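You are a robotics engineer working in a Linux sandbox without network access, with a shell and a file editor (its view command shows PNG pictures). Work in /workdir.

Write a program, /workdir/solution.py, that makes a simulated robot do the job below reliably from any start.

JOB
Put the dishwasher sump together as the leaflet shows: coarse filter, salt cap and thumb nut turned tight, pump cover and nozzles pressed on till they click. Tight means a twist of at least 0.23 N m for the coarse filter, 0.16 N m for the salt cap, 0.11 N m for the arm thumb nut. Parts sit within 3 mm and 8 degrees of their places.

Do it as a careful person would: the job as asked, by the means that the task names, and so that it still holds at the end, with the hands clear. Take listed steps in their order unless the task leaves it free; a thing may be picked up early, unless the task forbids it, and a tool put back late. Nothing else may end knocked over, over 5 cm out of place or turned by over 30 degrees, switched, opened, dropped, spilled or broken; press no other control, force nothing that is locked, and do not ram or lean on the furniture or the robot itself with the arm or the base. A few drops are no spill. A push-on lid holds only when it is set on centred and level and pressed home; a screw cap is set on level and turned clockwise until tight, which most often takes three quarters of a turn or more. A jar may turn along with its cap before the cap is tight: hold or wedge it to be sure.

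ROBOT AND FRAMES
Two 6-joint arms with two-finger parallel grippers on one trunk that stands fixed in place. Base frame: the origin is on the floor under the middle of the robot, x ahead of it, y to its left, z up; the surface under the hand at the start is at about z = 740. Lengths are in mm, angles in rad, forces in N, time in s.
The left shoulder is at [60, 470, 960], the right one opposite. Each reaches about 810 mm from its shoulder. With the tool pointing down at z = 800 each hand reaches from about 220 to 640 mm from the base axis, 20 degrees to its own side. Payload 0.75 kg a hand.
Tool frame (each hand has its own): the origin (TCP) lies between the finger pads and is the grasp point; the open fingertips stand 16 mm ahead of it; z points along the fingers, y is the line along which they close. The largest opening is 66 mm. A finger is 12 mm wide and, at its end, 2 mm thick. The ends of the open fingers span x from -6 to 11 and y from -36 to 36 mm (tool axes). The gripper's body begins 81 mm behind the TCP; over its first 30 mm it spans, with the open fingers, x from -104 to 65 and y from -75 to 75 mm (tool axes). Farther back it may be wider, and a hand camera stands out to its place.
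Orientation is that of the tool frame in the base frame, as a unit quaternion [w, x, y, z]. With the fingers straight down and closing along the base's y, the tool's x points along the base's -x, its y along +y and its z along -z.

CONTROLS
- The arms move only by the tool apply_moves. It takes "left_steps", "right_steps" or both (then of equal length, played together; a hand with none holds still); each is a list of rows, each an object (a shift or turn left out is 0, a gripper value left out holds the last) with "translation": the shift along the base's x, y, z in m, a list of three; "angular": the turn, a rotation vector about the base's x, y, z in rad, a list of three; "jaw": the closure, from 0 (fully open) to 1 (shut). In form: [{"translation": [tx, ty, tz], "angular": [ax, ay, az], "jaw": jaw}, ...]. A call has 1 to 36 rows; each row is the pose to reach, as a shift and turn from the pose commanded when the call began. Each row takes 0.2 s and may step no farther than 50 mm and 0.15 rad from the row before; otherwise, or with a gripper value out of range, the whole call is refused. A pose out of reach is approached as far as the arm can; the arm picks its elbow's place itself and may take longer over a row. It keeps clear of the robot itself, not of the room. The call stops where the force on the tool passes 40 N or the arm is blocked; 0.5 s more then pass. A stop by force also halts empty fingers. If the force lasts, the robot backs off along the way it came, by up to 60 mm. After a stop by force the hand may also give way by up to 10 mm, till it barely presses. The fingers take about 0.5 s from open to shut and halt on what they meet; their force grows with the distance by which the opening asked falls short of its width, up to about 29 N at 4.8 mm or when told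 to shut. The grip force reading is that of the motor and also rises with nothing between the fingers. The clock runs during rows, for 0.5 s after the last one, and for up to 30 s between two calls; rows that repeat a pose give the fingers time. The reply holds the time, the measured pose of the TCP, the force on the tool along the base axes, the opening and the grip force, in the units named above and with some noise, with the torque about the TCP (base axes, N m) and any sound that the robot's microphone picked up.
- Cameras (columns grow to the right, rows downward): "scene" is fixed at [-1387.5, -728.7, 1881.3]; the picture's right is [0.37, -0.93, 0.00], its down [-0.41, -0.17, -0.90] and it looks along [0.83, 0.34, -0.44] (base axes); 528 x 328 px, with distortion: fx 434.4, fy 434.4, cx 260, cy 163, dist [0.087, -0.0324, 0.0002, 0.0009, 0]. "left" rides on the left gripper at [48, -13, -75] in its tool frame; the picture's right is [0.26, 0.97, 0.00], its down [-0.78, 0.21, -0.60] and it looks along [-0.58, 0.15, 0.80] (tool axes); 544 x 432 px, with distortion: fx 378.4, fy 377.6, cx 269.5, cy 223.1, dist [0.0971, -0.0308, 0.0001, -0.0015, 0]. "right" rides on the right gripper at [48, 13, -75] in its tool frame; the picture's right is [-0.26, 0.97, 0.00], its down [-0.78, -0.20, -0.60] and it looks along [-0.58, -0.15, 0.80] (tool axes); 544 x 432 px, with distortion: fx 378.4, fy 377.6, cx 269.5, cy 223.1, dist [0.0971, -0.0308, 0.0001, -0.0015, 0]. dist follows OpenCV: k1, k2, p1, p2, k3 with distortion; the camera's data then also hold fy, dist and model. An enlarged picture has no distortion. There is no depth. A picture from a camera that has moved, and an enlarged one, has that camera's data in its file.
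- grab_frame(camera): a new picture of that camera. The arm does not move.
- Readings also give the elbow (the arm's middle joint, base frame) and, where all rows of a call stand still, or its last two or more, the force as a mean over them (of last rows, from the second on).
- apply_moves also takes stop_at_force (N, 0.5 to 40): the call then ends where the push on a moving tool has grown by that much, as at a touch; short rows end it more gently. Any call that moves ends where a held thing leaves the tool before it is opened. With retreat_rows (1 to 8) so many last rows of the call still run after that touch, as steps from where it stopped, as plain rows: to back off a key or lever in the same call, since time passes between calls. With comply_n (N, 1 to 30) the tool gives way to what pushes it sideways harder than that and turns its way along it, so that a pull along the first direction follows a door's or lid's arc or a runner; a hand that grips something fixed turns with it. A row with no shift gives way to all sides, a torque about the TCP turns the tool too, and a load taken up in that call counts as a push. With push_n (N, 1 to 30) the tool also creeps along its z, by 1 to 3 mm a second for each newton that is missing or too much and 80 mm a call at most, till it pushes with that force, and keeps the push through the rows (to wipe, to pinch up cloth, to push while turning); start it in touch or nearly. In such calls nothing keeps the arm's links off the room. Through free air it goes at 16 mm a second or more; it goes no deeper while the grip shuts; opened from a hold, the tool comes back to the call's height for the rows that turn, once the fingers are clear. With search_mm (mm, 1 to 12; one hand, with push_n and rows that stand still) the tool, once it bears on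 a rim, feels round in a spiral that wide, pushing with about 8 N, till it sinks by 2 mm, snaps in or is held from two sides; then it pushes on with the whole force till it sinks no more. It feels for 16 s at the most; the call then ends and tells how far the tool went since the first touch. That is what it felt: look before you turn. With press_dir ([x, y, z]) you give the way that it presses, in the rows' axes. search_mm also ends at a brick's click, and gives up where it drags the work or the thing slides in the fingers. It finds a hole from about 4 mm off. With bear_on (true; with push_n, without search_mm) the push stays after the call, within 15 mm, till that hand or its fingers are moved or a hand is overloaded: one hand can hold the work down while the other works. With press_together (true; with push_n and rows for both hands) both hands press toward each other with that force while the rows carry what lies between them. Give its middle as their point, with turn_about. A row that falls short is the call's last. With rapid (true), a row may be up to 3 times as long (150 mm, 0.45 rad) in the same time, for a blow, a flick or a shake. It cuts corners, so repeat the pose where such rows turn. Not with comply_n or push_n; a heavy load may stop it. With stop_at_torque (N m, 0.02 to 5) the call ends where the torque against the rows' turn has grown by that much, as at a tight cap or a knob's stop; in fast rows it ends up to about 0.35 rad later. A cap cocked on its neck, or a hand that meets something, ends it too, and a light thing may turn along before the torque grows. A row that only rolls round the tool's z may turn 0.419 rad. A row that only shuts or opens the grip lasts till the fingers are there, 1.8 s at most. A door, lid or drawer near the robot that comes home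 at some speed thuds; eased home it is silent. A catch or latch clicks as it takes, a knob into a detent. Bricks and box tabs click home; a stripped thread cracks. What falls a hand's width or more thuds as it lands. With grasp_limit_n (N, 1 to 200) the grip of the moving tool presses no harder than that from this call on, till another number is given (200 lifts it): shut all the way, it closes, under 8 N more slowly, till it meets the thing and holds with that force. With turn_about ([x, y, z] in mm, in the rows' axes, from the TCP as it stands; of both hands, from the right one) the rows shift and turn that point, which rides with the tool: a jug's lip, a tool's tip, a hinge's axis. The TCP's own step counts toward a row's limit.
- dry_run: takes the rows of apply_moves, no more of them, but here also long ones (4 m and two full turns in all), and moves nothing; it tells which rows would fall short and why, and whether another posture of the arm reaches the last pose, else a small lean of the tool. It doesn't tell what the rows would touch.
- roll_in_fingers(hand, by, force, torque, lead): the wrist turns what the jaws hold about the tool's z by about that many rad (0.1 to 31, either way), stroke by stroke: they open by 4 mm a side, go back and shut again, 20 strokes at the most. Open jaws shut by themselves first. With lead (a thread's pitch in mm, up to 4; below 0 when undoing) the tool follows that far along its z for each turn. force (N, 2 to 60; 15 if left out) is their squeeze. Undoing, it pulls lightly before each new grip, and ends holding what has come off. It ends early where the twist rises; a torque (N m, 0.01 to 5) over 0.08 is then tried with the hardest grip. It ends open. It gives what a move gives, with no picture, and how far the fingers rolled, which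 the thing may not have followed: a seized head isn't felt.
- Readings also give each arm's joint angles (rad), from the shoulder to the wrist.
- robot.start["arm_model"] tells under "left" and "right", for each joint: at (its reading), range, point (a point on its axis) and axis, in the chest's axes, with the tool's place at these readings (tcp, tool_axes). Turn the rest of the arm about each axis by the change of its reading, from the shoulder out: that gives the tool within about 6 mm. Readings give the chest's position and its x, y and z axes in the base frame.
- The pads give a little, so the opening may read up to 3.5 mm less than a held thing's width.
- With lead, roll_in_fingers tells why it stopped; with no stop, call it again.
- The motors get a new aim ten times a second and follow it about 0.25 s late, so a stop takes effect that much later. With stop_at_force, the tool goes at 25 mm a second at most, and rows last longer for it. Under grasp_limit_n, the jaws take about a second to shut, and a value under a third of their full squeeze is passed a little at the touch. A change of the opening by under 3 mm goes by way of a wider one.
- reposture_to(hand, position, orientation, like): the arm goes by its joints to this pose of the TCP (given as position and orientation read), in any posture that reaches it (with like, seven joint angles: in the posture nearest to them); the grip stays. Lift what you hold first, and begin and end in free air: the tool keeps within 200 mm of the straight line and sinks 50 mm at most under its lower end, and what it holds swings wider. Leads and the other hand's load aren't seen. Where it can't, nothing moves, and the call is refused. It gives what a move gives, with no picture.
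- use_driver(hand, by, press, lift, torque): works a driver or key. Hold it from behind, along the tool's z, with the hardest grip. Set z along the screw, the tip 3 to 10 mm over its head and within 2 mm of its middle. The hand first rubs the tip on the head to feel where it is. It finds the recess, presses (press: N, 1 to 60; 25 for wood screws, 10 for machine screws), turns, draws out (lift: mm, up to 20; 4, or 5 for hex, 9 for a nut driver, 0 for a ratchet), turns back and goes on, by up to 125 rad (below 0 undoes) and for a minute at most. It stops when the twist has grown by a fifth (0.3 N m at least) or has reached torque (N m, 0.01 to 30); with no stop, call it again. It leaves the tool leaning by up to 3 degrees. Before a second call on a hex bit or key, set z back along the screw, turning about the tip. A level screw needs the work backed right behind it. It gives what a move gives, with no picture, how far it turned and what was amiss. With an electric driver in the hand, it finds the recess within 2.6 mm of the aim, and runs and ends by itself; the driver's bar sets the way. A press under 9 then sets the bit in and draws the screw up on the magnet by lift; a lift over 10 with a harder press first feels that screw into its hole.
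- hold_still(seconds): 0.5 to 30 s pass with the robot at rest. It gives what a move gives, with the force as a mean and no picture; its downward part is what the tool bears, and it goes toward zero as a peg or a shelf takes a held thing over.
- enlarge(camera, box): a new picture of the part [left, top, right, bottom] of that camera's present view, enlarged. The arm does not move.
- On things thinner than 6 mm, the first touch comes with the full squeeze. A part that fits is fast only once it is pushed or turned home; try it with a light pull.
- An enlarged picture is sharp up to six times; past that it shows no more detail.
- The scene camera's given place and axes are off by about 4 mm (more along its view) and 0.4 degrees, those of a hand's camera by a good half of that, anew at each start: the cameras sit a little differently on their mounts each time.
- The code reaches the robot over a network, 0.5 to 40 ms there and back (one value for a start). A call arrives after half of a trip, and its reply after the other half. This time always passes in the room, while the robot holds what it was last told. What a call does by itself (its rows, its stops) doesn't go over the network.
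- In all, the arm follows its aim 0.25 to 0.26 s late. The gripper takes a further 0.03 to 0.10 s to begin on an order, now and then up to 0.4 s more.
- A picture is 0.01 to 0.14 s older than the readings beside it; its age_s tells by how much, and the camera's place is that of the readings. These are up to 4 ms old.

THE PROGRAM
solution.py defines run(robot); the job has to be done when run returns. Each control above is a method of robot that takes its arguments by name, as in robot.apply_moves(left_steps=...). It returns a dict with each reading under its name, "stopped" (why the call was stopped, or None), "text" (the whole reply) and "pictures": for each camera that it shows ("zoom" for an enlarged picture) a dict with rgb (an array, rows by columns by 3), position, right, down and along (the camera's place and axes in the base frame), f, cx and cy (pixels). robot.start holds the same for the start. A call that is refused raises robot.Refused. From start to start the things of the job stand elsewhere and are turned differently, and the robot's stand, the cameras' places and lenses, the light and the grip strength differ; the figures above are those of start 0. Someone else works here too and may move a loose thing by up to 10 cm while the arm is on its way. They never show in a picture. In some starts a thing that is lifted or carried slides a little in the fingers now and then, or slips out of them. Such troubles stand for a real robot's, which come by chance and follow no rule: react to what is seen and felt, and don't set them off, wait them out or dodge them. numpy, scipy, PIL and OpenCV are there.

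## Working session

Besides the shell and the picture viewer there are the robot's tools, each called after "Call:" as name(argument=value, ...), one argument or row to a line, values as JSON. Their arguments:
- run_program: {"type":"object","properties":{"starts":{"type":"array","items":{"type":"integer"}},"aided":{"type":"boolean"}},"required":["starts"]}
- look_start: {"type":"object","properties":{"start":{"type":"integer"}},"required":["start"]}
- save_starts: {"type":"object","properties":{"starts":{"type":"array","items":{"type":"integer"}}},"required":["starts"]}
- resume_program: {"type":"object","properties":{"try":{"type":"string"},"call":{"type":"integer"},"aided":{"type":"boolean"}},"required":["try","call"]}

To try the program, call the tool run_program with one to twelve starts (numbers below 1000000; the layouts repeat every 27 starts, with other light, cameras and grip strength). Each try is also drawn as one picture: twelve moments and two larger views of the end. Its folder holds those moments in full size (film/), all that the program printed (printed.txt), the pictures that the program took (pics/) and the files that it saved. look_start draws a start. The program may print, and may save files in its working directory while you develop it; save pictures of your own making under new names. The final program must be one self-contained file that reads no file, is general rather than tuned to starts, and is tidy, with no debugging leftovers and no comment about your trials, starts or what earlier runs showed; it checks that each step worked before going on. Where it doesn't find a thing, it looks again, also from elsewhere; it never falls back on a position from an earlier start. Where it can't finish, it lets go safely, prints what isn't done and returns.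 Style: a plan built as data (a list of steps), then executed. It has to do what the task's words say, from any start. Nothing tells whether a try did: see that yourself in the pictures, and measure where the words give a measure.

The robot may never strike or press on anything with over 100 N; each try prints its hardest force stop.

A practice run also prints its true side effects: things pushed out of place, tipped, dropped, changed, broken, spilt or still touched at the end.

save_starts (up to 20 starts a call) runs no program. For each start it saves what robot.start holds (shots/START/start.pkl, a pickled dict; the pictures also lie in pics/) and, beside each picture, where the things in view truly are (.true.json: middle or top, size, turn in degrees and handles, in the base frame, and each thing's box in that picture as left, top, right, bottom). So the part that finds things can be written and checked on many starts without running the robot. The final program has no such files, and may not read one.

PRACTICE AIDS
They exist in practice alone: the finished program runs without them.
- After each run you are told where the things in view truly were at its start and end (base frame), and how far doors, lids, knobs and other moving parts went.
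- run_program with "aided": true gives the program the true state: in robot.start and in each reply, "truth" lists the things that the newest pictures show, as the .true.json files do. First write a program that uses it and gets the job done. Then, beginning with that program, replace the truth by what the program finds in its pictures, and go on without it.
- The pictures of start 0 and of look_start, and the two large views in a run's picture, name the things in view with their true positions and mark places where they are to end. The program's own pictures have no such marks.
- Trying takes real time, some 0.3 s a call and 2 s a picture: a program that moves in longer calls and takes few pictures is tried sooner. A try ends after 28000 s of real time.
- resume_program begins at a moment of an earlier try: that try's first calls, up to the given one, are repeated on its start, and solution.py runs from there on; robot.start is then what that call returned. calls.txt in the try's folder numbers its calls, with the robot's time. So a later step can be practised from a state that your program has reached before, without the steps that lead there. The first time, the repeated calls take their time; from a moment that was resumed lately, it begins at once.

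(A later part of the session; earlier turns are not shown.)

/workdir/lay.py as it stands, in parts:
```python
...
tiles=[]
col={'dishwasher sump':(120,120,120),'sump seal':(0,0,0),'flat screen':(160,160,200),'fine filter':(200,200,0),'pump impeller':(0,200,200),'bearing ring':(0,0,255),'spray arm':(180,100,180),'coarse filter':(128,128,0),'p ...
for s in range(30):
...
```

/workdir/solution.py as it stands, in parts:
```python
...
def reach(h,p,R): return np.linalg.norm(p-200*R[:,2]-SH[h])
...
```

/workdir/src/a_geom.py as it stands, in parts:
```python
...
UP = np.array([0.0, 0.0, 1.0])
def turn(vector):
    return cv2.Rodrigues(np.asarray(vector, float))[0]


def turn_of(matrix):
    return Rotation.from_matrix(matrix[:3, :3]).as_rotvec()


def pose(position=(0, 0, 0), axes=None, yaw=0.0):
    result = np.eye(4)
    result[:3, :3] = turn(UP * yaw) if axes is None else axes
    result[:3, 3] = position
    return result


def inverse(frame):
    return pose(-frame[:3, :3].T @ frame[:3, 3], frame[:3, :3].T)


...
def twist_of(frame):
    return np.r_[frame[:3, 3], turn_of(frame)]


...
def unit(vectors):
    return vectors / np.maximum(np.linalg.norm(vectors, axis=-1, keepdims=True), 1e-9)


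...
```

View /workdir/m.png

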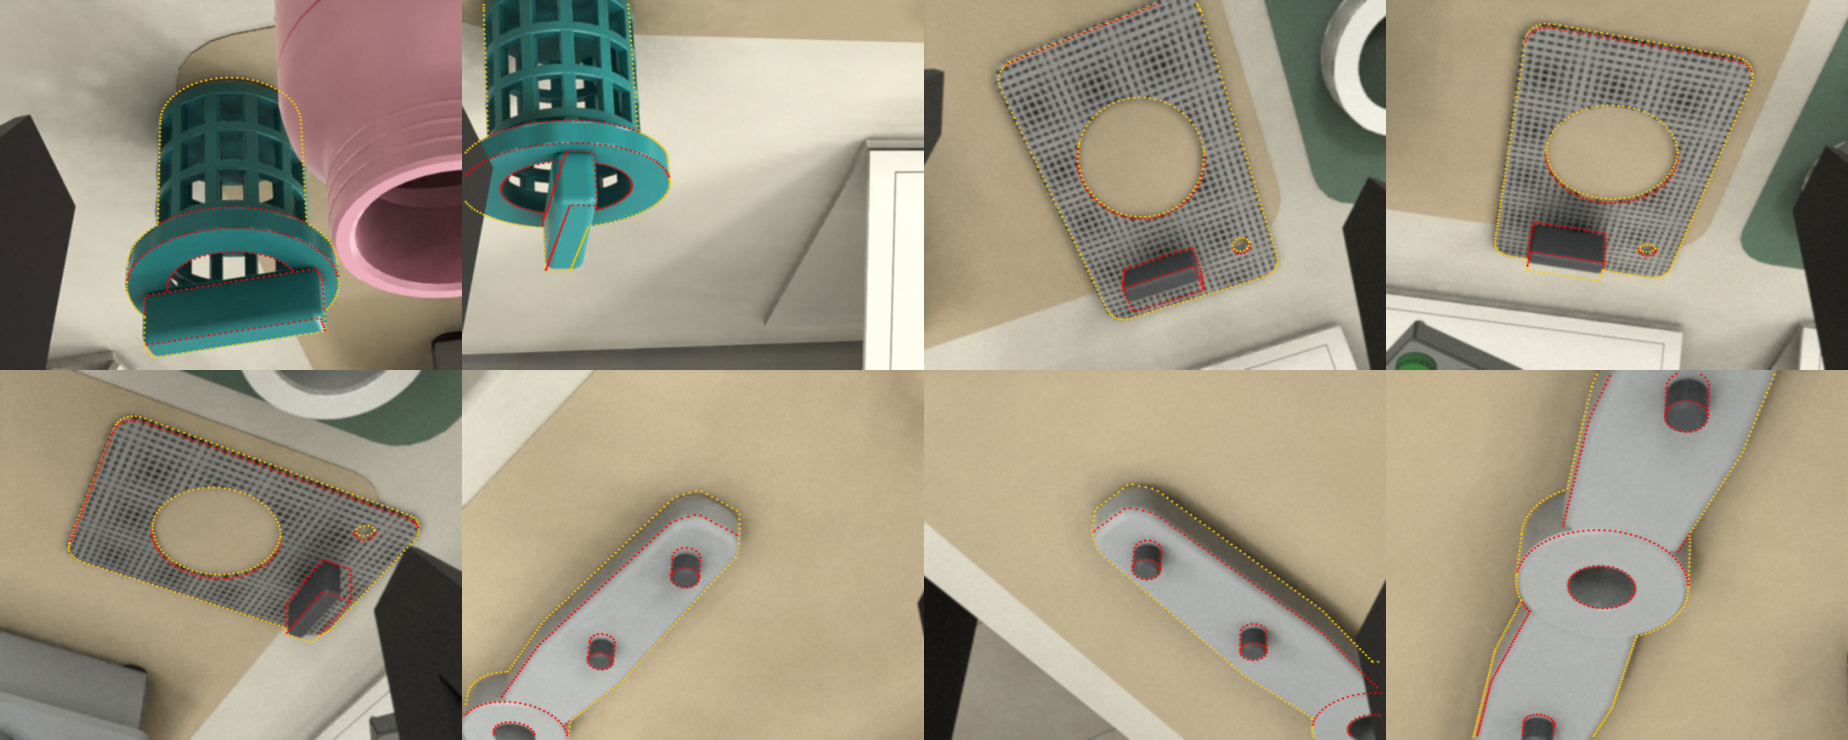

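```bash
cd /workdir && df -h . | tail -1; python3 - <<'E'
import pickle,numpy as np
for s in (0,2,7,22):
    st=pickle.load(open(f'shots/{s}/start.pkl','rb'))
    print(st['chest position'],st['chest axes'],st['left_position'],st['right_position'],[ (k,st['pictures'][k]['f'],st['pictures'][k].get('age_s')) for k in st['pictures']])
print(st.keys());print(st['arm_model']);print({k:v for k,v in st['pictures']['left'].items() if k!='rgb'})
L=pickle.load(open('runs/008_start0/log.pkl','rb'));print(L[5])
E
head -20 runs/009_start0/calls.txt
```

```text
/dev/vda        252G  2.2G   80G   3% /
[-0.0, 0.0, 959.9] [[1.0, 0.0, 0.0], [0.0, 1.0, 0.0], [0.0, 0.0, 1.0]] [342.7, 88.6, 979.4] [307.9, -175.4, 1072.6] [('scene', 434.4, 0.051), ('right', 378.4, 0.053), ('left', 378.4, 0.023)]
[-0.1, -0.2, 960.0] [[1.0, 0.0, 0.0], [0.0, 1.0, 0.0], [0.0, 0.0, 1.0]] [318.1, 157.2, 1066.4] [330.8, -125.8, 1015.8] [('scene', 394.7, 0.123), ('right', 378.4, 0.121), ('left', 378.4, 0.133)]
[0.1, 0.1, 959.9] [[1.0, 0.0, 0.0], [0.0, 1.0, 0.0], [0.0, 0.0, 1.0]] [313.4, 277.0, 1106.1] [289.4, -13.9, 1043.7] [('scene', 434.4, 0.127), ('right', 378.4, 0.1), ('left', 378.4, 0.131)]
[0.0, -0.2, 959.8] [[1.0, 0.0, 0.0], [0.0, 1.0, 0.0], [0.0, 0.0, 1.0]] [347.3, 69.0, 1032.1] [307.9, -175.1, 1098.8] [('scene', 434.4, 0.111), ('right', 378.4, 0.105), ('left', 378.4, 0.091)]
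dict_keys(['stopped', 'text', 'time', 'left_position', 'left_orientation', 'left_wrist_force', 'left_ft_torque', 'left_width', 'left_finger_force', 'left_joint angles', 'left_elbow', 'right_position', 'right_orientation', 'right_wrist_force', 'right_ft_torque', 'right_width', 'right_finger_force', 'right_joint angles', 'right_elbow', 'chest position', 'chest axes', 'pictures', 'arm_model'])
{'left': {'at': [0.94894, 0.51156, 0.0, 0.92747, 0.00017, 1.71758, 0.94649], 'range': [[-3.05433, 3.05433], [-1.81514, 1.22173], [0.0, 0.0], [0.03491, 3.10669], [-3.05433, 3.05433], [-1.8326, 2.19911], [-3.05433, 3.05433]], 'point': [[60.0, 470.0, -48.1], [60.0, 470.0, 0.0], [60.0, 470.0, 0.0], [175.8, 308.4, 232.4], [291.3, 147.3, 258.7], [349.1, 66.7, 271.8], [348.1, 68.0, 167.1]], 'axis': [[0.0, 0.0, -1.0], [0.8128, 0.5826, 0.0], [0.0, 0.0, 0.0], [0.8128, 0.5826, 0.0], [-0.5775, 0.8057, -0.1313], [0.8128, 0.5826, -0.0001], [0.0089, -0.0122, 0.9999]], 'slides': [False, False, False, False, False, False, False], 'tcp': [347.4, 69.1, 72.1], 'tool_axes': [[-1.0, 0.0015, 0.0081], [0.0016, 0.9999, 0.0122], [-0.0081, 0.0122, -0.9999]]}, 'right': {'at': [0.87144, 0.10681, 0.0, 1.30778, 0.00052, 1.73782, 0.86987], 'range': [[-3.05433, 3.05433], [-1.81514, 1.22173], [0.0, 0.0], [0.03491, 3.10669], [-3.05433, 3.05433], [-1.8326, 2.19911], [-3.05433, 3.05433]], 'point': [[60.0, -470.0, -48.0], [60.0, -470.0, 0.0], [60.0, -470.0, 0.0], [118.7, -400.2, 291.9], [245.9, -249.0, 323.1], [309.5, -173.4, 338.6], [308.7, -174.3, 233.9]], 'axis': [[0.0, 0.0, 1.0], [-0.7652, 0.6438, 0.0], [0.0, 0.0, 0.0], [-0.7652, 0.6438, 0.0], [0.6359, 0.7559, 0.1556], [-0.7653, 0.6437, 0.0005], [-0.0074, -0.0079, -0.9999]], 'slides': [False, False, False, False, False, False, False], 'tcp': [308.1, -175.0, 138.9], 'tool_axes':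 [[-1.0, -0.0007, 0.0066], [-0.0008, 1.0, -0.0079], [-0.0066, -0.0079, -0.9999]]}}
{'position': array([ 300.1,   55.4, 1107.7]), 'right': array([-0.2544,  0.967 ,  0.0152]), 'down': array([0.7806, 0.1961, 0.5934]), 'along': array([ 0.5709,  0.1628, -0.8047]), 'f': 378.4, 'cx': 269.5, 'cy': 223.1, 'fy': 377.6, 'dist': array([ 0.0971, -0.0308,  0.0001, -0.0015,  0.    ]), 'model': 'radial', 'age_s': 0.091}
{'stopped': None, 'text': "time: 5.1\nleft_position: [420.2, 140.8, 913.6]\nleft_orientation: [-0.006, 0.006, 1.0, 0.016]\nleft_wrist_force: [8.6, -9.2, -0.4]\nleft_ft_torque: [0.07, 0.22, 0.05]\nleft_width: 66.0\nleft_finger_force: 0.0\nleft_joint angles: [0.747, 0.532, 0.0, 1.29, -0.014, 1.349, 0.737]\nleft_elbow: [209.7, 331.9, 1187.9]\nright_position: [404.3, -131.7, 913.0]\nright_orientation: [-0.022, 0.008, 1.0, -0.011]\nright_wrist_force: [9.0, 7.8, 1.0]\nright_ft_torque: [-0.2, 0.15, 0.03]\nright_width: 66.0\nright_finger_force: 0.0\nright_joint angles: [0.77, 0.527, 0.0, 1.304, 0.016, 1.36, 0.78]\nright_elbow: [204.8, -329.0, 1189.0]\nleft joints allow a turn about the tool's z of: [3.665, -2.269]\nright joints allow a turn about the tool's z of: [2.269, -3.84]\nchest position: [-0.0, 0.0, 959.9]\nchest axes: [[1.0, 0.0, 0.0], [0.0, 1.0, 0.0], [0.0, 0.0, 1.0]]", 'time': 5.1, 'left_position': [420.2, 140.8, 913.6], 'left_orientation': [-0.006, 0.006, 1.0, 0.016], 'left_wrist_force': [8.6, -9.2, -0.4], 'left_ft_torque': [0.07, 0.22, 0.05], 'left_width': 66.0, 'left_finger_force': 0.0, 'left_joint angles': [0.747, 0.532, 0.0, 1.29, -0.014, 1.349, 0.737], 'left_elbow': [209.7, 331.9, 1187.9], 'right_position': [404.3, -131.7, 913.0], 'right_orientation': [-0.022, 0.008, 1.0, -0.011], 'right_wrist_force': [9.0, 7.8, 1.0], 'right_ft_torque': [-0.2, 0.15, 0.03], 'right_width':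 66.0, 'right_finger_force': 0.0, 'right_joint angles': [0.77, 0.527, 0.0, 1.304, 0.016, 1.36, 0.78], 'right_elbow': [204.8, -329.0, 1189.0], "left joints allow a turn about the tool's z of": [3.665, -2.269], "right joints allow a turn about the tool's z of": [2.269, -3.84], 'chest position': [-0.0, 0.0, 959.9], 'chest axes': [[1.0, 0.0, 0.0], [0.0, 1.0, 0.0], [0.0, 0.0, 1.0]], 'pictures': {}, 'cmd': {'left': array([[-9.99698013e-01,  9.89868801e-03,  2.24921952e-02,
         4.23054784e+02],
       [ 1.00000146e-02,  9.99940331e-01,  4.39696132e-03,
         1.40897762e+02],
       [-2.24473290e-02,  4.62055578e-03, -9.99737349e-01,
         9.33948174e+02],
       [ 0.00000000e+00,  0.00000000e+00,  0.00000000e+00,
         1.00000000e+00]]), 'right': array([[-9.99756637e-01,  1.25100596e-02, -1.81704706e-02,
         4.04137365e+02],
       [ 1.23144339e-02,  9.99865433e-01,  1.08384174e-02,
        -1.27847152e+02],
       [ 1.83036147e-02,  1.06120206e-02, -9.99776156e-01,
         9.30911464e+02],
       [ 0.00000000e+00,  0.00000000e+00,  0.00000000e+00,
         1.00000000e+00]])}, 'qc': {'left': array([-0.74391003,  0.49096608,  1.29103392,  0.01894395,  1.34605605,
       -0.73805605]), 'right': array([0.77408997, 0.48996608, 1.30303392, 0.02094395, 1.35405605,
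       0.78194395])}, 'tag': ('mv', 0)}
1 2.1 s apply_moves
2 5.3 s apply_moves
3 5.3 s grab_frame
4 5.4 s enlarge
5 7.1 s apply_moves
6 7.1 s grab_frame
7 7.2 s enlarge
8 9.9 s apply_moves
9 10.0 s grab_frame
10 10.0 s enlarge
11 13.3 s apply_moves
12 13.4 s grab_frame
13 13.4 s enlarge
14 16.4 s apply_moves
15 16.4 s grab_frame
16 16.4 s enlarge
17 18.8 s apply_moves
18 18.8 s grab_frame
19 18.9 s enlarge
20 21.8 s apply_moves
```

```bash
cd /workdir && cat > src/c_arm.py <<'E'

# ---------------------------------------------------------------- the arm's geometry

class Arm:
    """Six joints from the shoulder out, counted alike for both sides."""

    LINKS = ((0, 0, 0), (0, 0, 0), (59.55, 0, 300), (0, 0, 200), (0, 0, 100), (0, 0, 104.7))
    AXES = (2, 1, 1, 2, 1, 2)
    FINGERS = 95.0
    LOW = np.array([-2.9, -1.75, 0.42, -2.9, 0.2, -2.98])
    HIGH = np.array([2.9, 1.205, 2.9, 2.9, 2.1, 2.98])

    def __init__(self, side, start):
        self.side = side
        self.signs = np.array([-1, 1, 1, -1, 1, -1]) if side == "left" else np.ones(6)
        self.shoulder = np.round(np.add(start["chest position"], start["arm_model"][side]["point"][1]))

    def frames(self, joints):
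        frame, frames = pose(self.shoulder), []
        for link, axis, angle in zip(self.LINKS, self.AXES, joints):
            frame = frame @ pose(link, turn(np.eye(3)[axis] * angle))
            frames.append(frame)
        return frames + [frame @ pose((0, 0, self.FINGERS))]

    def tool(self, joints):
        return self.frames(joints)[-1]

    def slopes(self, joints):
        """The shift of the TCP and the turn of the tool (base axes) for each joint."""
        frames = self.frames(joints)
        axes = np.array([frame[:3, axis] for frame, axis in zip(frames, self.AXES)])
        levers = frames[-1][:3, 3] - np.array([frame[:3, 3] for frame in frames[:6]])
        return np.c_[np.cross(axes, levers), axes].T

    def solve(self, tool):
        """The joints that put the tool there, elbow up; not numbers where it is out of reach."""
        x, y, z = tool[:3, 3] - (self.LINKS[5][2] + self.FINGERS) * tool[:3, 2] - self.shoulder
        upper, lower = math.hypot(*self.LINKS[2]), self.LINKS[3][2] + self.LINKS[4][2]
        crook = math.atan2(self.LINKS[2][0], self.LINKS[2][2])
        cosine = (x * x + y * y + z * z - upper ** 2 - lower ** 2) / (2 * upper * lower)
        if abs(cosine) > 1:
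            return np.full(6, np.nan)
        bend, waist = math.acos(cosine), math.atan2(y, x)
        lean = math.atan2(math.hypot(x, y), z) - math.atan2(lower * math.sin(bend), upper + lower * cosine)
        wrist = (turn((0, 0, waist)) @ turn((0, lean + bend, 0))).T @ tool[:3, :3]
        return np.array([waist, lean - crook, bend + crook, math.atan2(wrist[1, 2], wrist[0, 2]),
                         math.acos(min(1.0, max(-1.0, wrist[2, 2]))), math.atan2(wrist[2, 1], -wrist[2, 0])])

    def allows(self, joints):
        return bool((joints > self.LOW).all() and (joints < self.HIGH).all())

    def reading(self, reply):
        """The joints of a reply, made finer by its tool position."""
        joints = np.delete(reply[self.side + "_joint angles"], 2) * self.signs
        slopes = self.slopes(joints)[:3]
        miss = reply[self.side + "_position"] - self.tool(joints)[:3, 3]
        return joints + slopes.T @ np.linalg.solve(slopes @ slopes.T + 4e4 * np.eye(3), miss)
E
cat > dev/rec.py <<'E'

class Recorder:
    def __init__(s, robot, log=None):
        s._r, s.start, s.Refused, s.log = robot, robot.start, robot.Refused, [('start', {}, robot.start)] if log is None else log
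    def __getattr__(s, name):
        def call(**kw):
            out = getattr(s._r, name)(**kw); s.log.append((name, kw, dict(out))); return out
        return call
    def note(s, **kw): s.log[-1][2].update(kw)
    def save(s):
        import pickle; pickle.dump(s.log, open('log.pkl', 'wb'))
E
cat > dev/x1.py <<'E'
class H:
    def __init__(s, robot, side):
        s.r, s.side, s.arm = robot, side, Arm(side, robot.start)
        s.q = s.arm.reading(robot.start); s.trim = np.zeros((3, 6)); s.jaw = 0.
        s.sync(s.q)
    def sync(s, q):
        s.cmd = s.arm.tool(q); s.aim = q
        s.take(s.r.reposture_to(hand=s.side, position=list(s.cmd[:3, 3]), orientation=list(np.roll(Rotation.from_matrix(s.cmd[:3, :3]).as_quat(), 1))))
    def take(s, o):
        s.last = o; s.q = s.arm.reading(o); s.r.note(side=s.side, aim=s.aim.copy(), q=s.q.copy())
    def lag(s, q, way):
        w = s.arm.frames(q)[4][:3, 3] - s.arm.shoulder; lever = math.hypot(w[0], w[1]) / 1000
        mid = np.radians([0, -2.7 * lever, -.4, 0, 0, 0]); half = np.radians([.15, 2.55 * lever, .55, .22, .25, .2])
        return mid + way * half + s.trim[way, np.arange(6)]
    def send(s, aims, hold=0, **kw):
        path = []; a = s.aim
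        for b in aims:
            d = twist_of(inverse(s.arm.tool(a)) @ s.arm.tool(b))
            n = int(max(np.linalg.norm(d[:3]) / 40, np.linalg.norm(d[3:]) / .11, np.abs(b - a).max() / .11)) + 1
            path += [a + (b - a) * k / n for k in range(1, n + 1)]; a = b
        path += [path[-1]] * hold
        for i in range(0, len(path), 20):
            T = [s.arm.tool(a) for a in path[i:i + 20]]
            rows = [dict(translation=list((t[:3, 3] - s.cmd[:3, 3]) / 1000), angular=list(turn_of(t[:3, :3] @ s.cmd[:3, :3].T)), jaw=s.jaw) for t in T]
            s.cmd, s.aim = T[-1], path[i:i + 20][-1]
            s.take(s.r.apply_moves(**{s.side + '_steps': rows}, **kw))
            if s.last['stopped']: print('STOP', s.last['stopped']); break
    def goto(s, q, hold=2, gain=.6, dead=6e-4):
        d = q - s.q; way = np.where(abs(d) > dead, np.sign(d), 0).astype(int); q0 = s.q
        s.send([s.q + s.lag(s.q, way), q + s.lag(q, way)], hold)
        s.r.note(way=way, goal=q, q0=q0)
        s.trim[way, np.arange(6)] += gain * (q - s.q) * abs(way)
        return s.arm.tool(s.q)[:3, 3] - s.arm.tool(q)[:3, 3]
def mount(h):
    s = 1 if h == 'left' else -1
    R = np.array([[.2560 * s, -.7757, -.577], [.9667, .2054 * s, .1527 * s], [0, -.5968, .8024]])
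    return pose((47.8, -12.9 * s, -75.35), Rotation.from_matrix(R).as_matrix())
DOWN = np.diag([-1., 1, -1])
def run(robot):
    r = Recorder(robot); rng = np.random.default_rng(1)
    su = [t for t in robot.start['truth'] if t['name'] == 'dishwasher sump'][0]; C = np.array([*su['centre'][:2], 790.])
    hs = {h: H(r, h) for h in ('left', 'right')}
    park = lambda h: hs[h].goto(hs[h].arm.solve(pose((330, 420 if h == 'left' else -420, 1080), DOWN)))
    for h, o in (('left', 'right'), ('right', 'left')):
        park(o); a = hs[h]; Q = []
        while len(Q) < 22:
            R = turn(UP * rng.uniform(-3.1, 3.1)) @ turn([rng.normal() * .25, rng.normal() * .35, 0]) @ DOWN
            ray = R @ mount(h)[:3, :3] @ unit(np.array([rng.uniform(-.1, .1), rng.uniform(-.3, -.15), 1]))
            T = pose(C - ray * rng.uniform(230, 380) - R @ mount(h)[:3, 3], R); q = a.arm.solve(T)
            if a.arm.allows(q) and 930 < T[2, 3] < 1120 and T[0, 3] > 280 and abs(q[3]) < 1.2 and T[1, 3] * (1 if h == 'left' else -1) > -120: Q.append(q)
        Q.sort(key=lambda q: q[5])
        for k, q in enumerate(Q + Q[::-3]):
            e = [a.goto(q, hold=4)]
            if k % 3 == 0:
                for i in range(3): e.append(a.goto(q, hold=1, gain=1))
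            print(h, k, q.round(2), np.round(e, 1).tolist())
            r.grab_frame(camera=h); r.note(side=h, q=a.q.copy(), k=k)
    r.save()
E
cat src/a_geom.py src/c_arm.py dev/rec.py dev/x1.py > solution.py; python3 - <<'E'
exec(open('/workdir/solution.py').read())
import pickle
st=pickle.load(open('/workdir/shots/2/start.pkl','rb'))
for h in('left','right'):
    a=Arm(h,st);q=a.reading(st);print(a.shoulder,q,a.solve(a.tool(q))-q,a.tool(q)[:3,3],st[h+'_position'])
E
```

```text
[ 60. 470. 960.] [-8.80946227e-01  1.65693085e-01  1.33846339e+00  2.64110885e-05
  1.64776092e+00 -8.80000000e-01] [ 0.00000000e+00 -1.11022302e-16 -2.22044605e-16 -2.38016258e-17
  4.44089210e-16  0.00000000e+00] [ 318.06505227  157.23403307 1066.3571523 ] [318.1, 157.2, 1066.4]
[  60. -470.  960.] [ 0.90568426  0.28016986  1.34539177 -0.00314505  1.52496918  0.906     ] [-1.11022302e-16 -1.11022302e-16  6.66133815e-16 -3.38271078e-17
 -6.66133815e-16 -1.11022302e-16] [ 330.77277172 -125.78801207 1015.72342601] [330.8, -125.8, 1015.8]
```

Call:
run_program(
  starts=[2,22],
  aided=true,
)

```text
start 2: the program ran to its end; ended at 269 s after 190 calls; force stops 0; side effects: none; picture: runs/011_start2/film.png
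truly, at the start (base frame, mm): dishwasher sump middle [521.0, -18.0, 798.0], turned -91.0 degrees; sump seal middle [362.0, 111.0, 751.0], turned -101.0 degrees; flat screen middle [524.0, 194.0, 750.0], turned -168.0 degrees; fine filter middle [291.0, 223.0, 769.0], turned 5.0 degrees; pump impeller middle [642.0, 34.0, 753.0], turned -89.0 degrees; bearing ring middle [377.0, -249.0, 744.0], turned 154.0 degrees; spray arm middle [297.0, -70.0, 750.0], turned -88.0 degrees; coarse filter middle [639.0, -230.0, 773.0], turned 1.0 degrees; pump cover middle [523.0, -215.0, 756.0], turned 129.0 degrees; salt cap middle [388.0, 27.0, 750.0], turned -84.0 degrees; arm thumb nut middle [262.0, -282.0, 749.0], turned 22.0 degrees; blue nozzle middle [391.0, 203.0, 747.0], turned 45.0 degrees; orange nozzle middle [401.0, -96.0, 749.0], turned 135.0 degrees; blue nozzle middle [328.0, -275.0, 747.0], turned -88.0 degrees; orange nozzle middle [429.0, -168.0, 749.0], turned 36.0 degrees; seal rest middle [362.0, 111.0, 744.0], turned -101.0 degrees
truly, at the end (base frame, mm): dishwasher sump middle [521.0, -18.0, 798.0], turned -91.0 degrees; sump seal middle [362.0, 111.0, 751.0], turned -101.0 degrees; flat screen middle [524.0, 194.0, 750.0], turned -168.0 degrees; fine filter middle [291.0, 223.0, 769.0], turned 5.0 degrees; pump impeller middle [642.0, 34.0, 753.0], turned -89.0 degrees; bearing ring middle [377.0, -249.0, 744.0], turned 154.0 degrees; spray arm middle [297.0, -70.0, 750.0], turned -88.0 degrees; coarse filter middle [639.0, -230.0, 773.0], turned 1.0 degrees; pump cover middle [523.0, -215.0, 756.0], turned 129.0 degrees; salt cap middle [388.0, 27.0, 750.0], turned -84.0 degrees; arm thumb nut middle [262.0, -282.0, 749.0], turned 22.0 degrees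; blue nozzle middle [391.0, 203.0, 747.0], turned 45.0 degrees; orange nozzle middle [401.0, -96.0, 749.0], turned 135.0 degrees; orange nozzle middle [429.0, -168.0, 749.0], turned 36.0 degrees; sump leaflet middle [797.0, -112.0, 873.0], turned -95.0 degrees; outlet pipe middle [310.0, 355.0, 777.0], turned -90.0 degrees
5 -0.13  1.34 -2.41] [[0.1, 0.4, -1.2], [0.2, 0.7, -2.5], [0.0, 1.3, -2.0], [0.3, -0.4, 8.9]]
right 1 [ 1.07  0.42  1.27 -0.68  1.11 -2.02] [[-1.6, -1.4, -0.7]]
right 2 [ 0.73  0.79  0.79 -0.09  1.28 -1.94] [[-0.2, -0.9, -6.6]]
right 3 [ 0.6   0.59  1.17  0.21  1.08 -1.89] [[-0.6, -0.3, -0.8], [0.8, 0.6, 2.6], [1.0, 0.6, 0.4], [-0.9, 0.6, -0.3]]
right 4 [ 0.99  0.46  1.15 -0.51  1.14 -1.84] [[-1.0, -1.1, -1.0]]
right 5 [ 0.57  0.69  0.99  0.17  1.21 -1.75] [[0.2, -1.1, -4.8]]
right 6 [ 0.55  0.26  1.43  0.15  1.13 -1.6 ] [[0.6, -1.5, -0.9], [-0.5, -0.3, -0.1], [0.8, -0.1, -0.3], [-0.3, 0.0, 0.2]]
right 7 [ 0.78  0.96  0.44 -0.19  1.57 -1.36] [[-0.3, -0.1, -2.5]]
right 8 [ 0.57  0.29  1.43  0.13  1.13 -1.16] [[-0.5, -0.0, 0.6]]
right 9 [ 0.55  0.4   1.37  0.23  1.17 -0.94] [[1.4, 0.4, 1.4], [0.3, -0.9, -0.7], [0.3, 0.3, 3.0], [0.3, 0.1, -1.4]]
right 10 [ 0.57  0.26  1.47  0.15  1.18 -0.86] [[-0.2, 0.1, -0.3]]
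right 11 [ 0.77  0.56  1.16 -0.1   1.24 -0.85] [[-0.7, 1.3, 0.9]]
right 12 [ 0.86  0.95  0.44 -0.22  1.69 -0.67] [[0.2, -0.1, -1.4], [0.2, 0.3, -1.4], [-0.5, -0.3, -0.5], [-0.5, -0.5, 2.4]]
right 13 [ 1.14  0.76  0.79 -0.67  1.69 -0.37] [[-0.9, -0.5, -1.8]]
right 14 [ 0.87  0.77  0.64 -0.09  1.61 -0.13] [[-0.5, 0.2, 0.1]]
right 15 [ 0.89  0.46  1.09 -0.17  1.49 -0.08] [[0.6, -0.4, -1.3], [0.7, -0.1, -1.0], [-0.6, -0.2, 0.1], [-0.3, 0.8, 2.0]]
right 16 [0.69 0.47 1.36 0.39 1.02 0.13] [[1.0, -0.6, 1.5]]
right 17 [ 0.91  0.56  1.2  -0.15  1.13  0.19] [[0.3, 1.1, -0.9]]
right 18 [ 1.09  0.82  0.6  -0.37  1.77  0.38] [[-0.4, -0.3, -0.8], [0.2, 0.7, -0.8], [0.1, -0.0, -0.0], [-0.3, 0.4, -2.8]]
right 19 [0.72 0.81 0.45 0.21 1.82 0.39] [[-0.3, -0.8, -0.3]]
right 20 [ 1.04  0.86  0.62 -0.24  1.48  1.72] [[0.8, -1.1, 2.8]]
right 21 [0.76 0.4  1.16 0.03 0.97 2.87] [[0.4, 0.0, -4.8], [-0.1, 0.7, -3.3], [1.5, -0.9, 1.1], [-1.5, -1.5, -1.2]]
right 22 [0.76 0.4  1.16 0.03 0.97 2.87] [[2.3, 1.7, 7.2]]
right 23 [ 1.09  0.82  0.6  -0.37  1.77  0.38] [[-1.2, 2.4, 2.7]]
right 24 [ 0.89  0.46  1.09 -0.17  1.49 -0.08] [[0.3, 0.5, 1.7], [-0.0, -0.3, 2.3], [0.4, -0.4, 1.0], [0.0, 0.6, -2.2]]
right 25 [ 0.86  0.95  0.44 -0.22  1.69 -0.67] [[-0.5, -1.6, -1.2]]
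right 26 [ 0.55  0.4   1.37  0.23  1.17 -0.94] [[-0.1, -0.5, -0.1]]
right 27 [ 0.55  0.26  1.43  0.15  1.13 -1.6 ] [[0.7, -0.2, -0.4], [-0.2, -0.1, 0.0], [3.8, 1.6, 2.0], [-1.2, -1.5, -0.7]]
right 28 [ 0.6   0.59  1.17  0.21  1.08 -1.89] [[1.1, 1.3, 1.1]]
right 29 [ 0.78  0.89  0.55 -0.13  1.34 -2.41] [[-0.6, 0.2, -2.0]]

start 22: the program ran to its end; ended at 271 s after 190 calls; force stops 0; side effects: none; picture: runs/011_start22/film.png
truly, at the start (base frame, mm): dishwasher sump middle [525.0, -65.0, 798.0], turned -90.0 degrees; sump seal middle [415.0, 159.0, 751.0], turned -65.0 degrees; flat screen middle [579.0, 148.0, 750.0], turned -35.0 degrees; fine filter middle [304.0, 220.0, 769.0], turned 8.0 degrees; pump impeller middle [691.0, -340.0, 753.0], turned 81.0 degrees; bearing ring middle [340.0, -320.0, 744.0], turned -26.0 degrees; spray arm middle [310.0, -55.0, 750.0], turned -90.0 degrees; coarse filter middle [632.0, -248.0, 773.0], turned 48.0 degrees; pump cover middle [472.0, -258.0, 756.0], turned -54.0 degrees; salt cap middle [341.0, -241.0, 750.0], turned 129.0 degrees; arm thumb nut middle [275.0, -346.0, 749.0], turned 101.0 degrees; blue nozzle middle [369.0, -1.0, 747.0], turned -29.0 degrees; orange nozzle middle [640.0, -81.0, 749.0], turned -146.0 degrees; blue nozzle middle [356.0, 63.0, 747.0], turned -142.0 degrees; orange nozzle middle [265.0, -105.0, 749.0], turned 33.0 degrees; seal rest middle [415.0, 159.0, 744.0], turned -65.0 degrees
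truly, at the end (base frame, mm): dishwasher sump middle [525.0, -65.0, 798.0], turned -90.0 degrees; sump seal middle [415.0, 159.0, 751.0], turned -65.0 degrees; flat screen middle [579.0, 148.0, 750.0], turned -35.0 degrees; pump impeller middle [691.0, -340.0, 753.0], turned 81.0 degrees; bearing ring middle [340.0, -320.0, 744.0], turned -26.0 degrees; spray arm middle [310.0, -55.0, 750.0], turned -90.0 degrees; coarse filter middle [632.0, -248.0, 773.0], turned 48.0 degrees; pump cover middle [472.0, -258.0, 756.0], turned -54.0 degrees; salt cap middle [341.0, -241.0, 750.0], turned 129.0 degrees; arm thumb nut middle [275.0, -346.0, 749.0], turned 101.0 degrees; blue nozzle middle [369.0, -1.0, 747.0], turned -29.0 degrees; orange nozzle middle [640.0, -81.0, 749.0], turned -146.0 degrees; blue nozzle middle [356.0, 63.0, 747.0], turned -142.0 degrees; orange nozzle middle [265.0, -105.0, 749.0], turned 33.0 degrees; sump leaflet middle [803.0, -90.0, 873.0], turned -90.0 degrees; upturned half bowl middle [460.0, 485.0, 793.0], turned -90.0 degrees
5.3]]
right 0 [ 0.71  0.7   0.9  -0.11  1.17 -2.47] [[1.4, 0.1, -1.4], [1.5, 0.7, 1.6], [-2.2, -1.6, -1.8], [-0.7, -0.4, -2.2]]
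right 1 [ 0.92  0.87  0.5  -0.44  1.59 -2.37] [[-0.2, 1.3, -1.1]]
right 2 [ 1.01  0.29  1.48 -0.69  1.02 -2.02] [[0.8, 1.2, -1.0]]
right 3 [ 0.66  0.66  1.04 -0.08  1.17 -2.  ] [[-0.3, 0.5, 1.2], [-0.1, 0.4, 0.6], [0.5, -1.0, -0.5], [-0.7, 0.3, -0.5]]
right 4 [ 0.92  0.32  1.36 -0.5   1.04 -1.86] [[-0.9, -0.2, 0.6]]
right 5 [ 0.49  0.6   1.14  0.19  1.16 -1.85] [[0.1, -1.8, 0.6]]
right 6 [ 0.71  0.74  0.85 -0.18  1.37 -1.39] [[0.3, -0.8, 0.0], [0.6, -0.3, 0.4], [-0.2, 0.1, -0.2], [0.3, -0.3, -1.4]]
right 7 [ 0.47  0.23  1.53  0.16  1.11 -1.27] [[-0.5, 0.5, 1.0]]
right 8 [ 1.    0.95  0.58 -0.6   1.68 -1.21] [[0.4, -0.0, 0.1]]
right 9 [ 0.45  0.33  1.47  0.25  1.16 -1.05] [[-0.2, 0.9, -0.1], [-0.2, 0.0, 0.3], [0.2, 0.1, 0.8], [0.4, -1.3, 0.8]]
right 10 [ 0.75  0.68  0.74 -0.19  1.69 -1.03] [[-1.0, 1.8, -1.7]]
right 11 [ 0.47  0.19  1.56  0.18  1.16 -0.97] [[0.3, -0.7, -0.4]]
right 12 [ 0.8   0.72  0.88 -0.21  1.47 -0.69] [[-1.3, 0.1, -1.8], [-0.7, 0.2, -0.1], [-0.1, -0.1, 0.6], [0.4, 1.0, -1.1]]
right 13 [ 1.1   0.56  1.13 -0.66  1.55 -0.31] [[0.6, 0.6, 0.0]]
right 14 [ 0.8   0.59  0.97 -0.08  1.46 -0.18] [[-0.2, -0.7, 1.3]]
right 15 [0.6  0.38 1.5  0.42 1.01 0.02] [[0.5, -0.2, -1.2], [-0.2, -0.1, -0.8], [0.3, -0.3, 0.1], [0.6, -0.7, 0.3]]
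right 16 [ 0.84  0.44  1.4  -0.14  1.04  0.13] [[-1.2, -0.3, 0.8]]
right 17 [0.64 0.61 0.81 0.21 1.68 0.29] [[-0.2, 0.0, -0.0]]
right 18 [0.8  0.69 0.74 0.04 1.65 0.42] [[1.2, 0.1, -0.8], [0.2, -0.0, 1.3], [-1.0, -0.1, 1.2], [-0.4, 0.9, -2.2]]
right 19 [ 0.99  0.65  1.01 -0.24  1.3   1.72] [[-0.9, 1.9, -1.0]]
right 20 [0.41 0.9  0.7  0.66 1.37 1.89] [[1.0, -0.6, -0.5]]
right 21 [0.68 0.3  1.32 0.09 0.92 2.76] [[0.5, -2.0, -2.2], [-0.3, -0.4, -1.0], [-1.3, 0.1, -0.3], [-0.1, 0.7, 0.7]]
right 22 [0.68 0.3  1.32 0.09 0.92 2.76] [[-0.0, -0.2, 0.5]]
right 23 [0.8  0.69 0.74 0.04 1.65 0.42] [[0.9, 0.1, 0.7]]
right 24 [0.6  0.38 1.5  0.42 1.01 0.02] [[-0.9, -0.2, -1.2], [1.0, 0.8, 1.8], [0.8, 0.2, 1.5], [-1.1, -0.3, -1.5]]
right 25 [ 0.8   0.72  0.88 -0.21  1.47 -0.69] [[-1.0, -0.3, -1.8]]
right 26 [ 0.45  0.33  1.47  0.25  1.16 -1.05] [[0.6, 0.1, 1.1]]
right 27 [ 0.71  0.74  0.85 -0.18  1.37 -1.39] [[-1.0, -0.7, -1.1], [-0.2, 0.3, -0.7], [0.2, 0.1, 0.8], [-0.5, -0.6, -1.4]]
right 28 [ 0.66  0.66  1.04 -0.08  1.17 -2.  ] [[0.1, 0.6, 2.1]]
right 29 [ 0.71  0.7   0.9  -0.11  1.17 -2.47] [[1.1, 1.0, 1.4]]
```

```bash
cd /workdir && cat > dev/a1.py <<'E'
exec(open('/workdir/dev/lib.py').read())
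L=pickle.load(open('runs/011_start2/log.pkl','rb'))
n=0;pa=None
for i,(name,kw,o) in enumerate(L):
    if 'way' in o and o['side']=='right' and 100<i<150:
        D=np.degrees
        if np.abs(o['goal']-o['q0']).max()<.03:
            print(i,'want',D(o['goal']-o['q0']),'moved',D(o['q']-o['q0']),'dcmd',D(o['aim']-pa),'lag',D(o['aim']-o['q']))
        else:print(i,'big',o['way'],'err',D(o['goal']-o['q']),'lag',D(o['aim']-o['q']))
        pa=o['aim']
E
python3 dev/a1.py
```

```text
Traceback (most recent call last):
  File "/workdir/dev/a1.py", line 8, in <module>
    print(i,'want',D(o['goal']-o['q0']),'moved',D(o['q']-o['q0']),'dcmd',D(o['aim']-pa),'lag',D(o['aim']-o['q']))
                                                                           ~~~~~~~~^~~
TypeError: unsupported operand type(s) for -: 'float' and 'NoneType'
```

```bash
cd /workdir && sed -i 's/pa=None/pa=0/' dev/a1.py && python3 dev/a1.py
```

```text
101 want [-0.07  0.35 -0.96  0.18  0.84 -0.16] moved [ 0.01  0.19 -0.11  0.   -0.   -0.11] dcmd [  44.41   50.89   30.12   -7.38   76.78 -138.54] lag [-0.1   0.29 -2.38  0.24  1.08 -0.23]
102 want [-0.08  0.17 -0.86  0.18  0.84 -0.04] moved [-0.01  0.34 -0.78  0.23  0.51 -0.11] dcmd [-0.08  0.17 -0.86  0.18  0.84 -0.04] lag [-0.17  0.12 -2.46  0.19  1.41 -0.15]
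103 want [-0.07 -0.17 -0.07 -0.05  0.33  0.07] moved [-0.08 -0.05 -1.93 -0.11  1.75  0.  ] dcmd [-0.07 -3.29 -0.07 -0.35  0.33  0.43] lag [-0.16 -3.12 -0.6  -0.05 -0.    0.27]
105 big [ 1 -1  1 -1 -1  1] err [-0.01  0.19 -0.24 -0.38 -0.27 -0.33] lag [ 0.1  -2.45 -0.17 -0.43 -0.02 -0.06]
107 big [-1  1 -1  1  1  1] err [ 0.07 -0.42 -0.39 -0.05  0.25  0.06] lag [-0.09 -0.3  -0.98  0.15  0.25  0.13]
109 big [-1 -1  1  1 -1  1] err [-0.09 -0.03 -0.05  0.29 -0.12 -0.19] lag [-0.21 -2.73 -0.12  0.46 -0.03 -0.08]
110 want [-0.09 -0.03 -0.05  0.29 -0.12 -0.19] moved [-0.08 -0.01 -0.56  0.24  0.24 -0.11] dcmd [-0.06  1.33 -0.75  0.18 -0.07 -0.26] lag [-0.19 -1.39 -0.31  0.4  -0.34 -0.23]
111 want [-0.01 -0.02  0.52  0.05 -0.36 -0.07] moved [ 0.01 -0.    0.46  0.   -0.63 -0.11] dcmd [ 0.18  0.    0.73  0.05 -0.36 -0.07] lag [-0.02 -1.39 -0.04  0.45 -0.07 -0.19]
112 want [-0.02 -0.02  0.06  0.05  0.27  0.04] moved [ 0.   -0.01  0.1   0.29  0.34  0.  ] dcmd [0.   0.   0.06 0.05 0.49 0.23] lag [-0.02 -1.39 -0.09  0.21  0.08  0.04]
114 big [ 1 -1 -1 -1  1  1] err [-0.01  0.07 -0.17 -0.14 -0.28  0.14] lag [ 0.09 -2.53 -0.48 -0.42 -0.19  0.18]
116 big [-1  1 -1  1  1  1] err [ 0.02 -0.2  -0.49  0.25  0.48 -0.11] lag [-0.17 -0.33 -0.9   0.46  0.4   0.01]
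118 big [-1 -1  1 -1 -1  1] err [ 0.03 -0.1   0.06  0.44 -0.19 -0.02] lag [-0.15 -2.37 -0.03  0.08 -0.26  0.03]
119 want [ 0.03 -0.1   0.06  0.44 -0.19 -0.02] moved [ 0.   -0.16  0.15  0.52 -0.14  0.  ] dcmd [ 0.18 -0.06  0.03  0.72 -0.12 -0.06] lag [ 0.03 -2.27 -0.14  0.28 -0.24 -0.02]
120 want [ 0.03  0.06 -0.09 -0.08 -0.06 -0.02] moved [-0.01  0.07 -0.01 -0.12 -0.35  0.  ] dcmd [ 0.    2.09 -0.66 -0.46 -0.06  0.  ] lag [ 0.03 -0.25 -0.79 -0.06  0.05 -0.02]
121 want [ 0.03 -0.01 -0.08  0.04  0.29 -0.02] moved [ 0.07 -0.02 -0.12  0.    0.41  0.  ] dcmd [ 0.1  -0.93 -0.08  0.38  0.45  0.  ] lag [ 0.06 -1.16 -0.75  0.31  0.09 -0.02]
123 big [ 1  1 -1 -1  1  1] err [ 0.01  0.6  -1.64 -0.07  1.08 -0.08] lag [ 0.07  0.33 -2.39 -0.13  1.17 -0.04]
125 big [-1 -1  1  1 -1  1] err [-0.03 -0.04  0.2   0.01 -0.37  0.22] lag [-0.18 -2.35  0.06  0.33 -0.32  0.21]
127 big [-1  1 -1  1  1  1] err [ 0.15 -0.23  0.6  -0.26 -0.41  0.47] lag [-0.02 -0.13 -1.14  0.06  0.33  0.6 ]
128 want [ 0.15 -0.23  0.6  -0.26 -0.41  0.47] moved [ 0.12 -0.22  0.67 -0.46 -0.45  0.69] dcmd [ 0.24 -2.57  1.71 -0.42 -0.91  0.28] lag [ 0.1  -2.48 -0.1   0.09 -0.13  0.19]
129 want [ 0.03 -0.02 -0.08  0.2   0.04 -0.21] moved [ 0.01 -0.22 -0.28  0.29  0.18 -0.46] dcmd [-0.07  1.21 -1.35  0.27  0.66 -0.59] lag [ 0.03 -1.05 -1.17  0.07  0.36  0.06]
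130 want [ 0.03  0.21  0.2  -0.09 -0.13  0.24] moved [ 0.03  0.33  0.28 -0.1  -0.31  0.4 ] dcmd [ 0.    1.22  1.28 -0.07 -0.62  0.38] lag [-0.01 -0.16 -0.17  0.11  0.05  0.03]
132 big [ 1 -1  1 -1  1  1] err [-0.02 -0.01 -0.02  0.   -0.    0.1 ] lag [ 0.08 -2.31 -0.2   0.11  0.36  0.14]
134 big [ 1  1 -1 -1  1  1] err [-0.1  -0.23  0.61 -0.18 -0.61 -0.1 ] lag [-0.01 -0.4  -0.56 -0.07 -0.25 -0.01]
136 big [ 1  1 -1 -1  1  1] err [ 0.05  0.76 -1.74 -0.12  1.22  0.21] lag [ 0.08  0.44 -2.54 -0.12  1.22  0.24]
137 big [ 1  1 -1 -1  1  1] err [ 0.04 -0.61  0.95 -0.12 -0.51 -0.02] lag [ 0.1  -0.47 -0.9  -0.19  0.22  0.14]
138 want [ 0.04 -0.61  0.95 -0.12 -0.51 -0.02] moved [ 0.11 -0.54  0.93 -0.28 -0.35  0.06] dcmd [ 0.04 -3.2   1.66 -0.12 -0.68 -0.16] lag [ 0.03 -3.13 -0.17 -0.03 -0.11 -0.08]
139 want [-0.07 -0.07  0.02  0.16 -0.16 -0.08] moved [-0.1  -0.47  0.32  0.28 -0.16  0.  ] dcmd [-0.18 -0.07 -0.21  0.26 -0.16  0.06] lag [-0.05 -2.73 -0.7  -0.04 -0.11 -0.02]
141 big [ 1 -1  1 -1  1  1] err [ 0.03 -0.03 -0.19 -0.29 -0.09  0.08] lag [ 0.06 -2.63 -0.36 -0.32  0.13  0.23]
143 big [-1  1 -1  1 -1  1] err [-0.16  0.21 -0.39  0.32  0.24 -0.02] lag [-0.21 -0.26 -1.29  0.27  0.13  0.17]
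145 big [ 1 -1  1 -1 -1  1] err [ 0.1  -0.35  0.36 -0.06 -0.41  0.12] lag [ 0.15 -2.63  0.08 -0.26 -0.38  0.3 ]
146 want [ 0.1  -0.35  0.36 -0.06 -0.41  0.12] moved [ 0.01 -0.19  0.28  0.   -0.42  0.06] dcmd [ 0.06 -0.21  0.22 -0.04 -0.25  0.07] lag [ 0.21 -2.65  0.01 -0.3  -0.2   0.32]
147 want [ 0.1  -0.16  0.08 -0.06  0.01  0.07] moved [ 0.2  -0.31  0.33 -0.24 -0.11  0.23] dcmd [ 0.1  -0.16  0.08 -0.06  0.21  0.07] lag [ 0.1  -2.5  -0.24 -0.13  0.13  0.16]
148 want [-0.11  0.15 -0.26  0.18  0.13 -0.16] moved [ 0.    0.08 -0.51  0.12  0.25 -0.11] dcmd [-0.35  2.32 -1.15  0.45  0.16 -0.34] lag [-0.25 -0.27 -0.88  0.21  0.04 -0.07]
```

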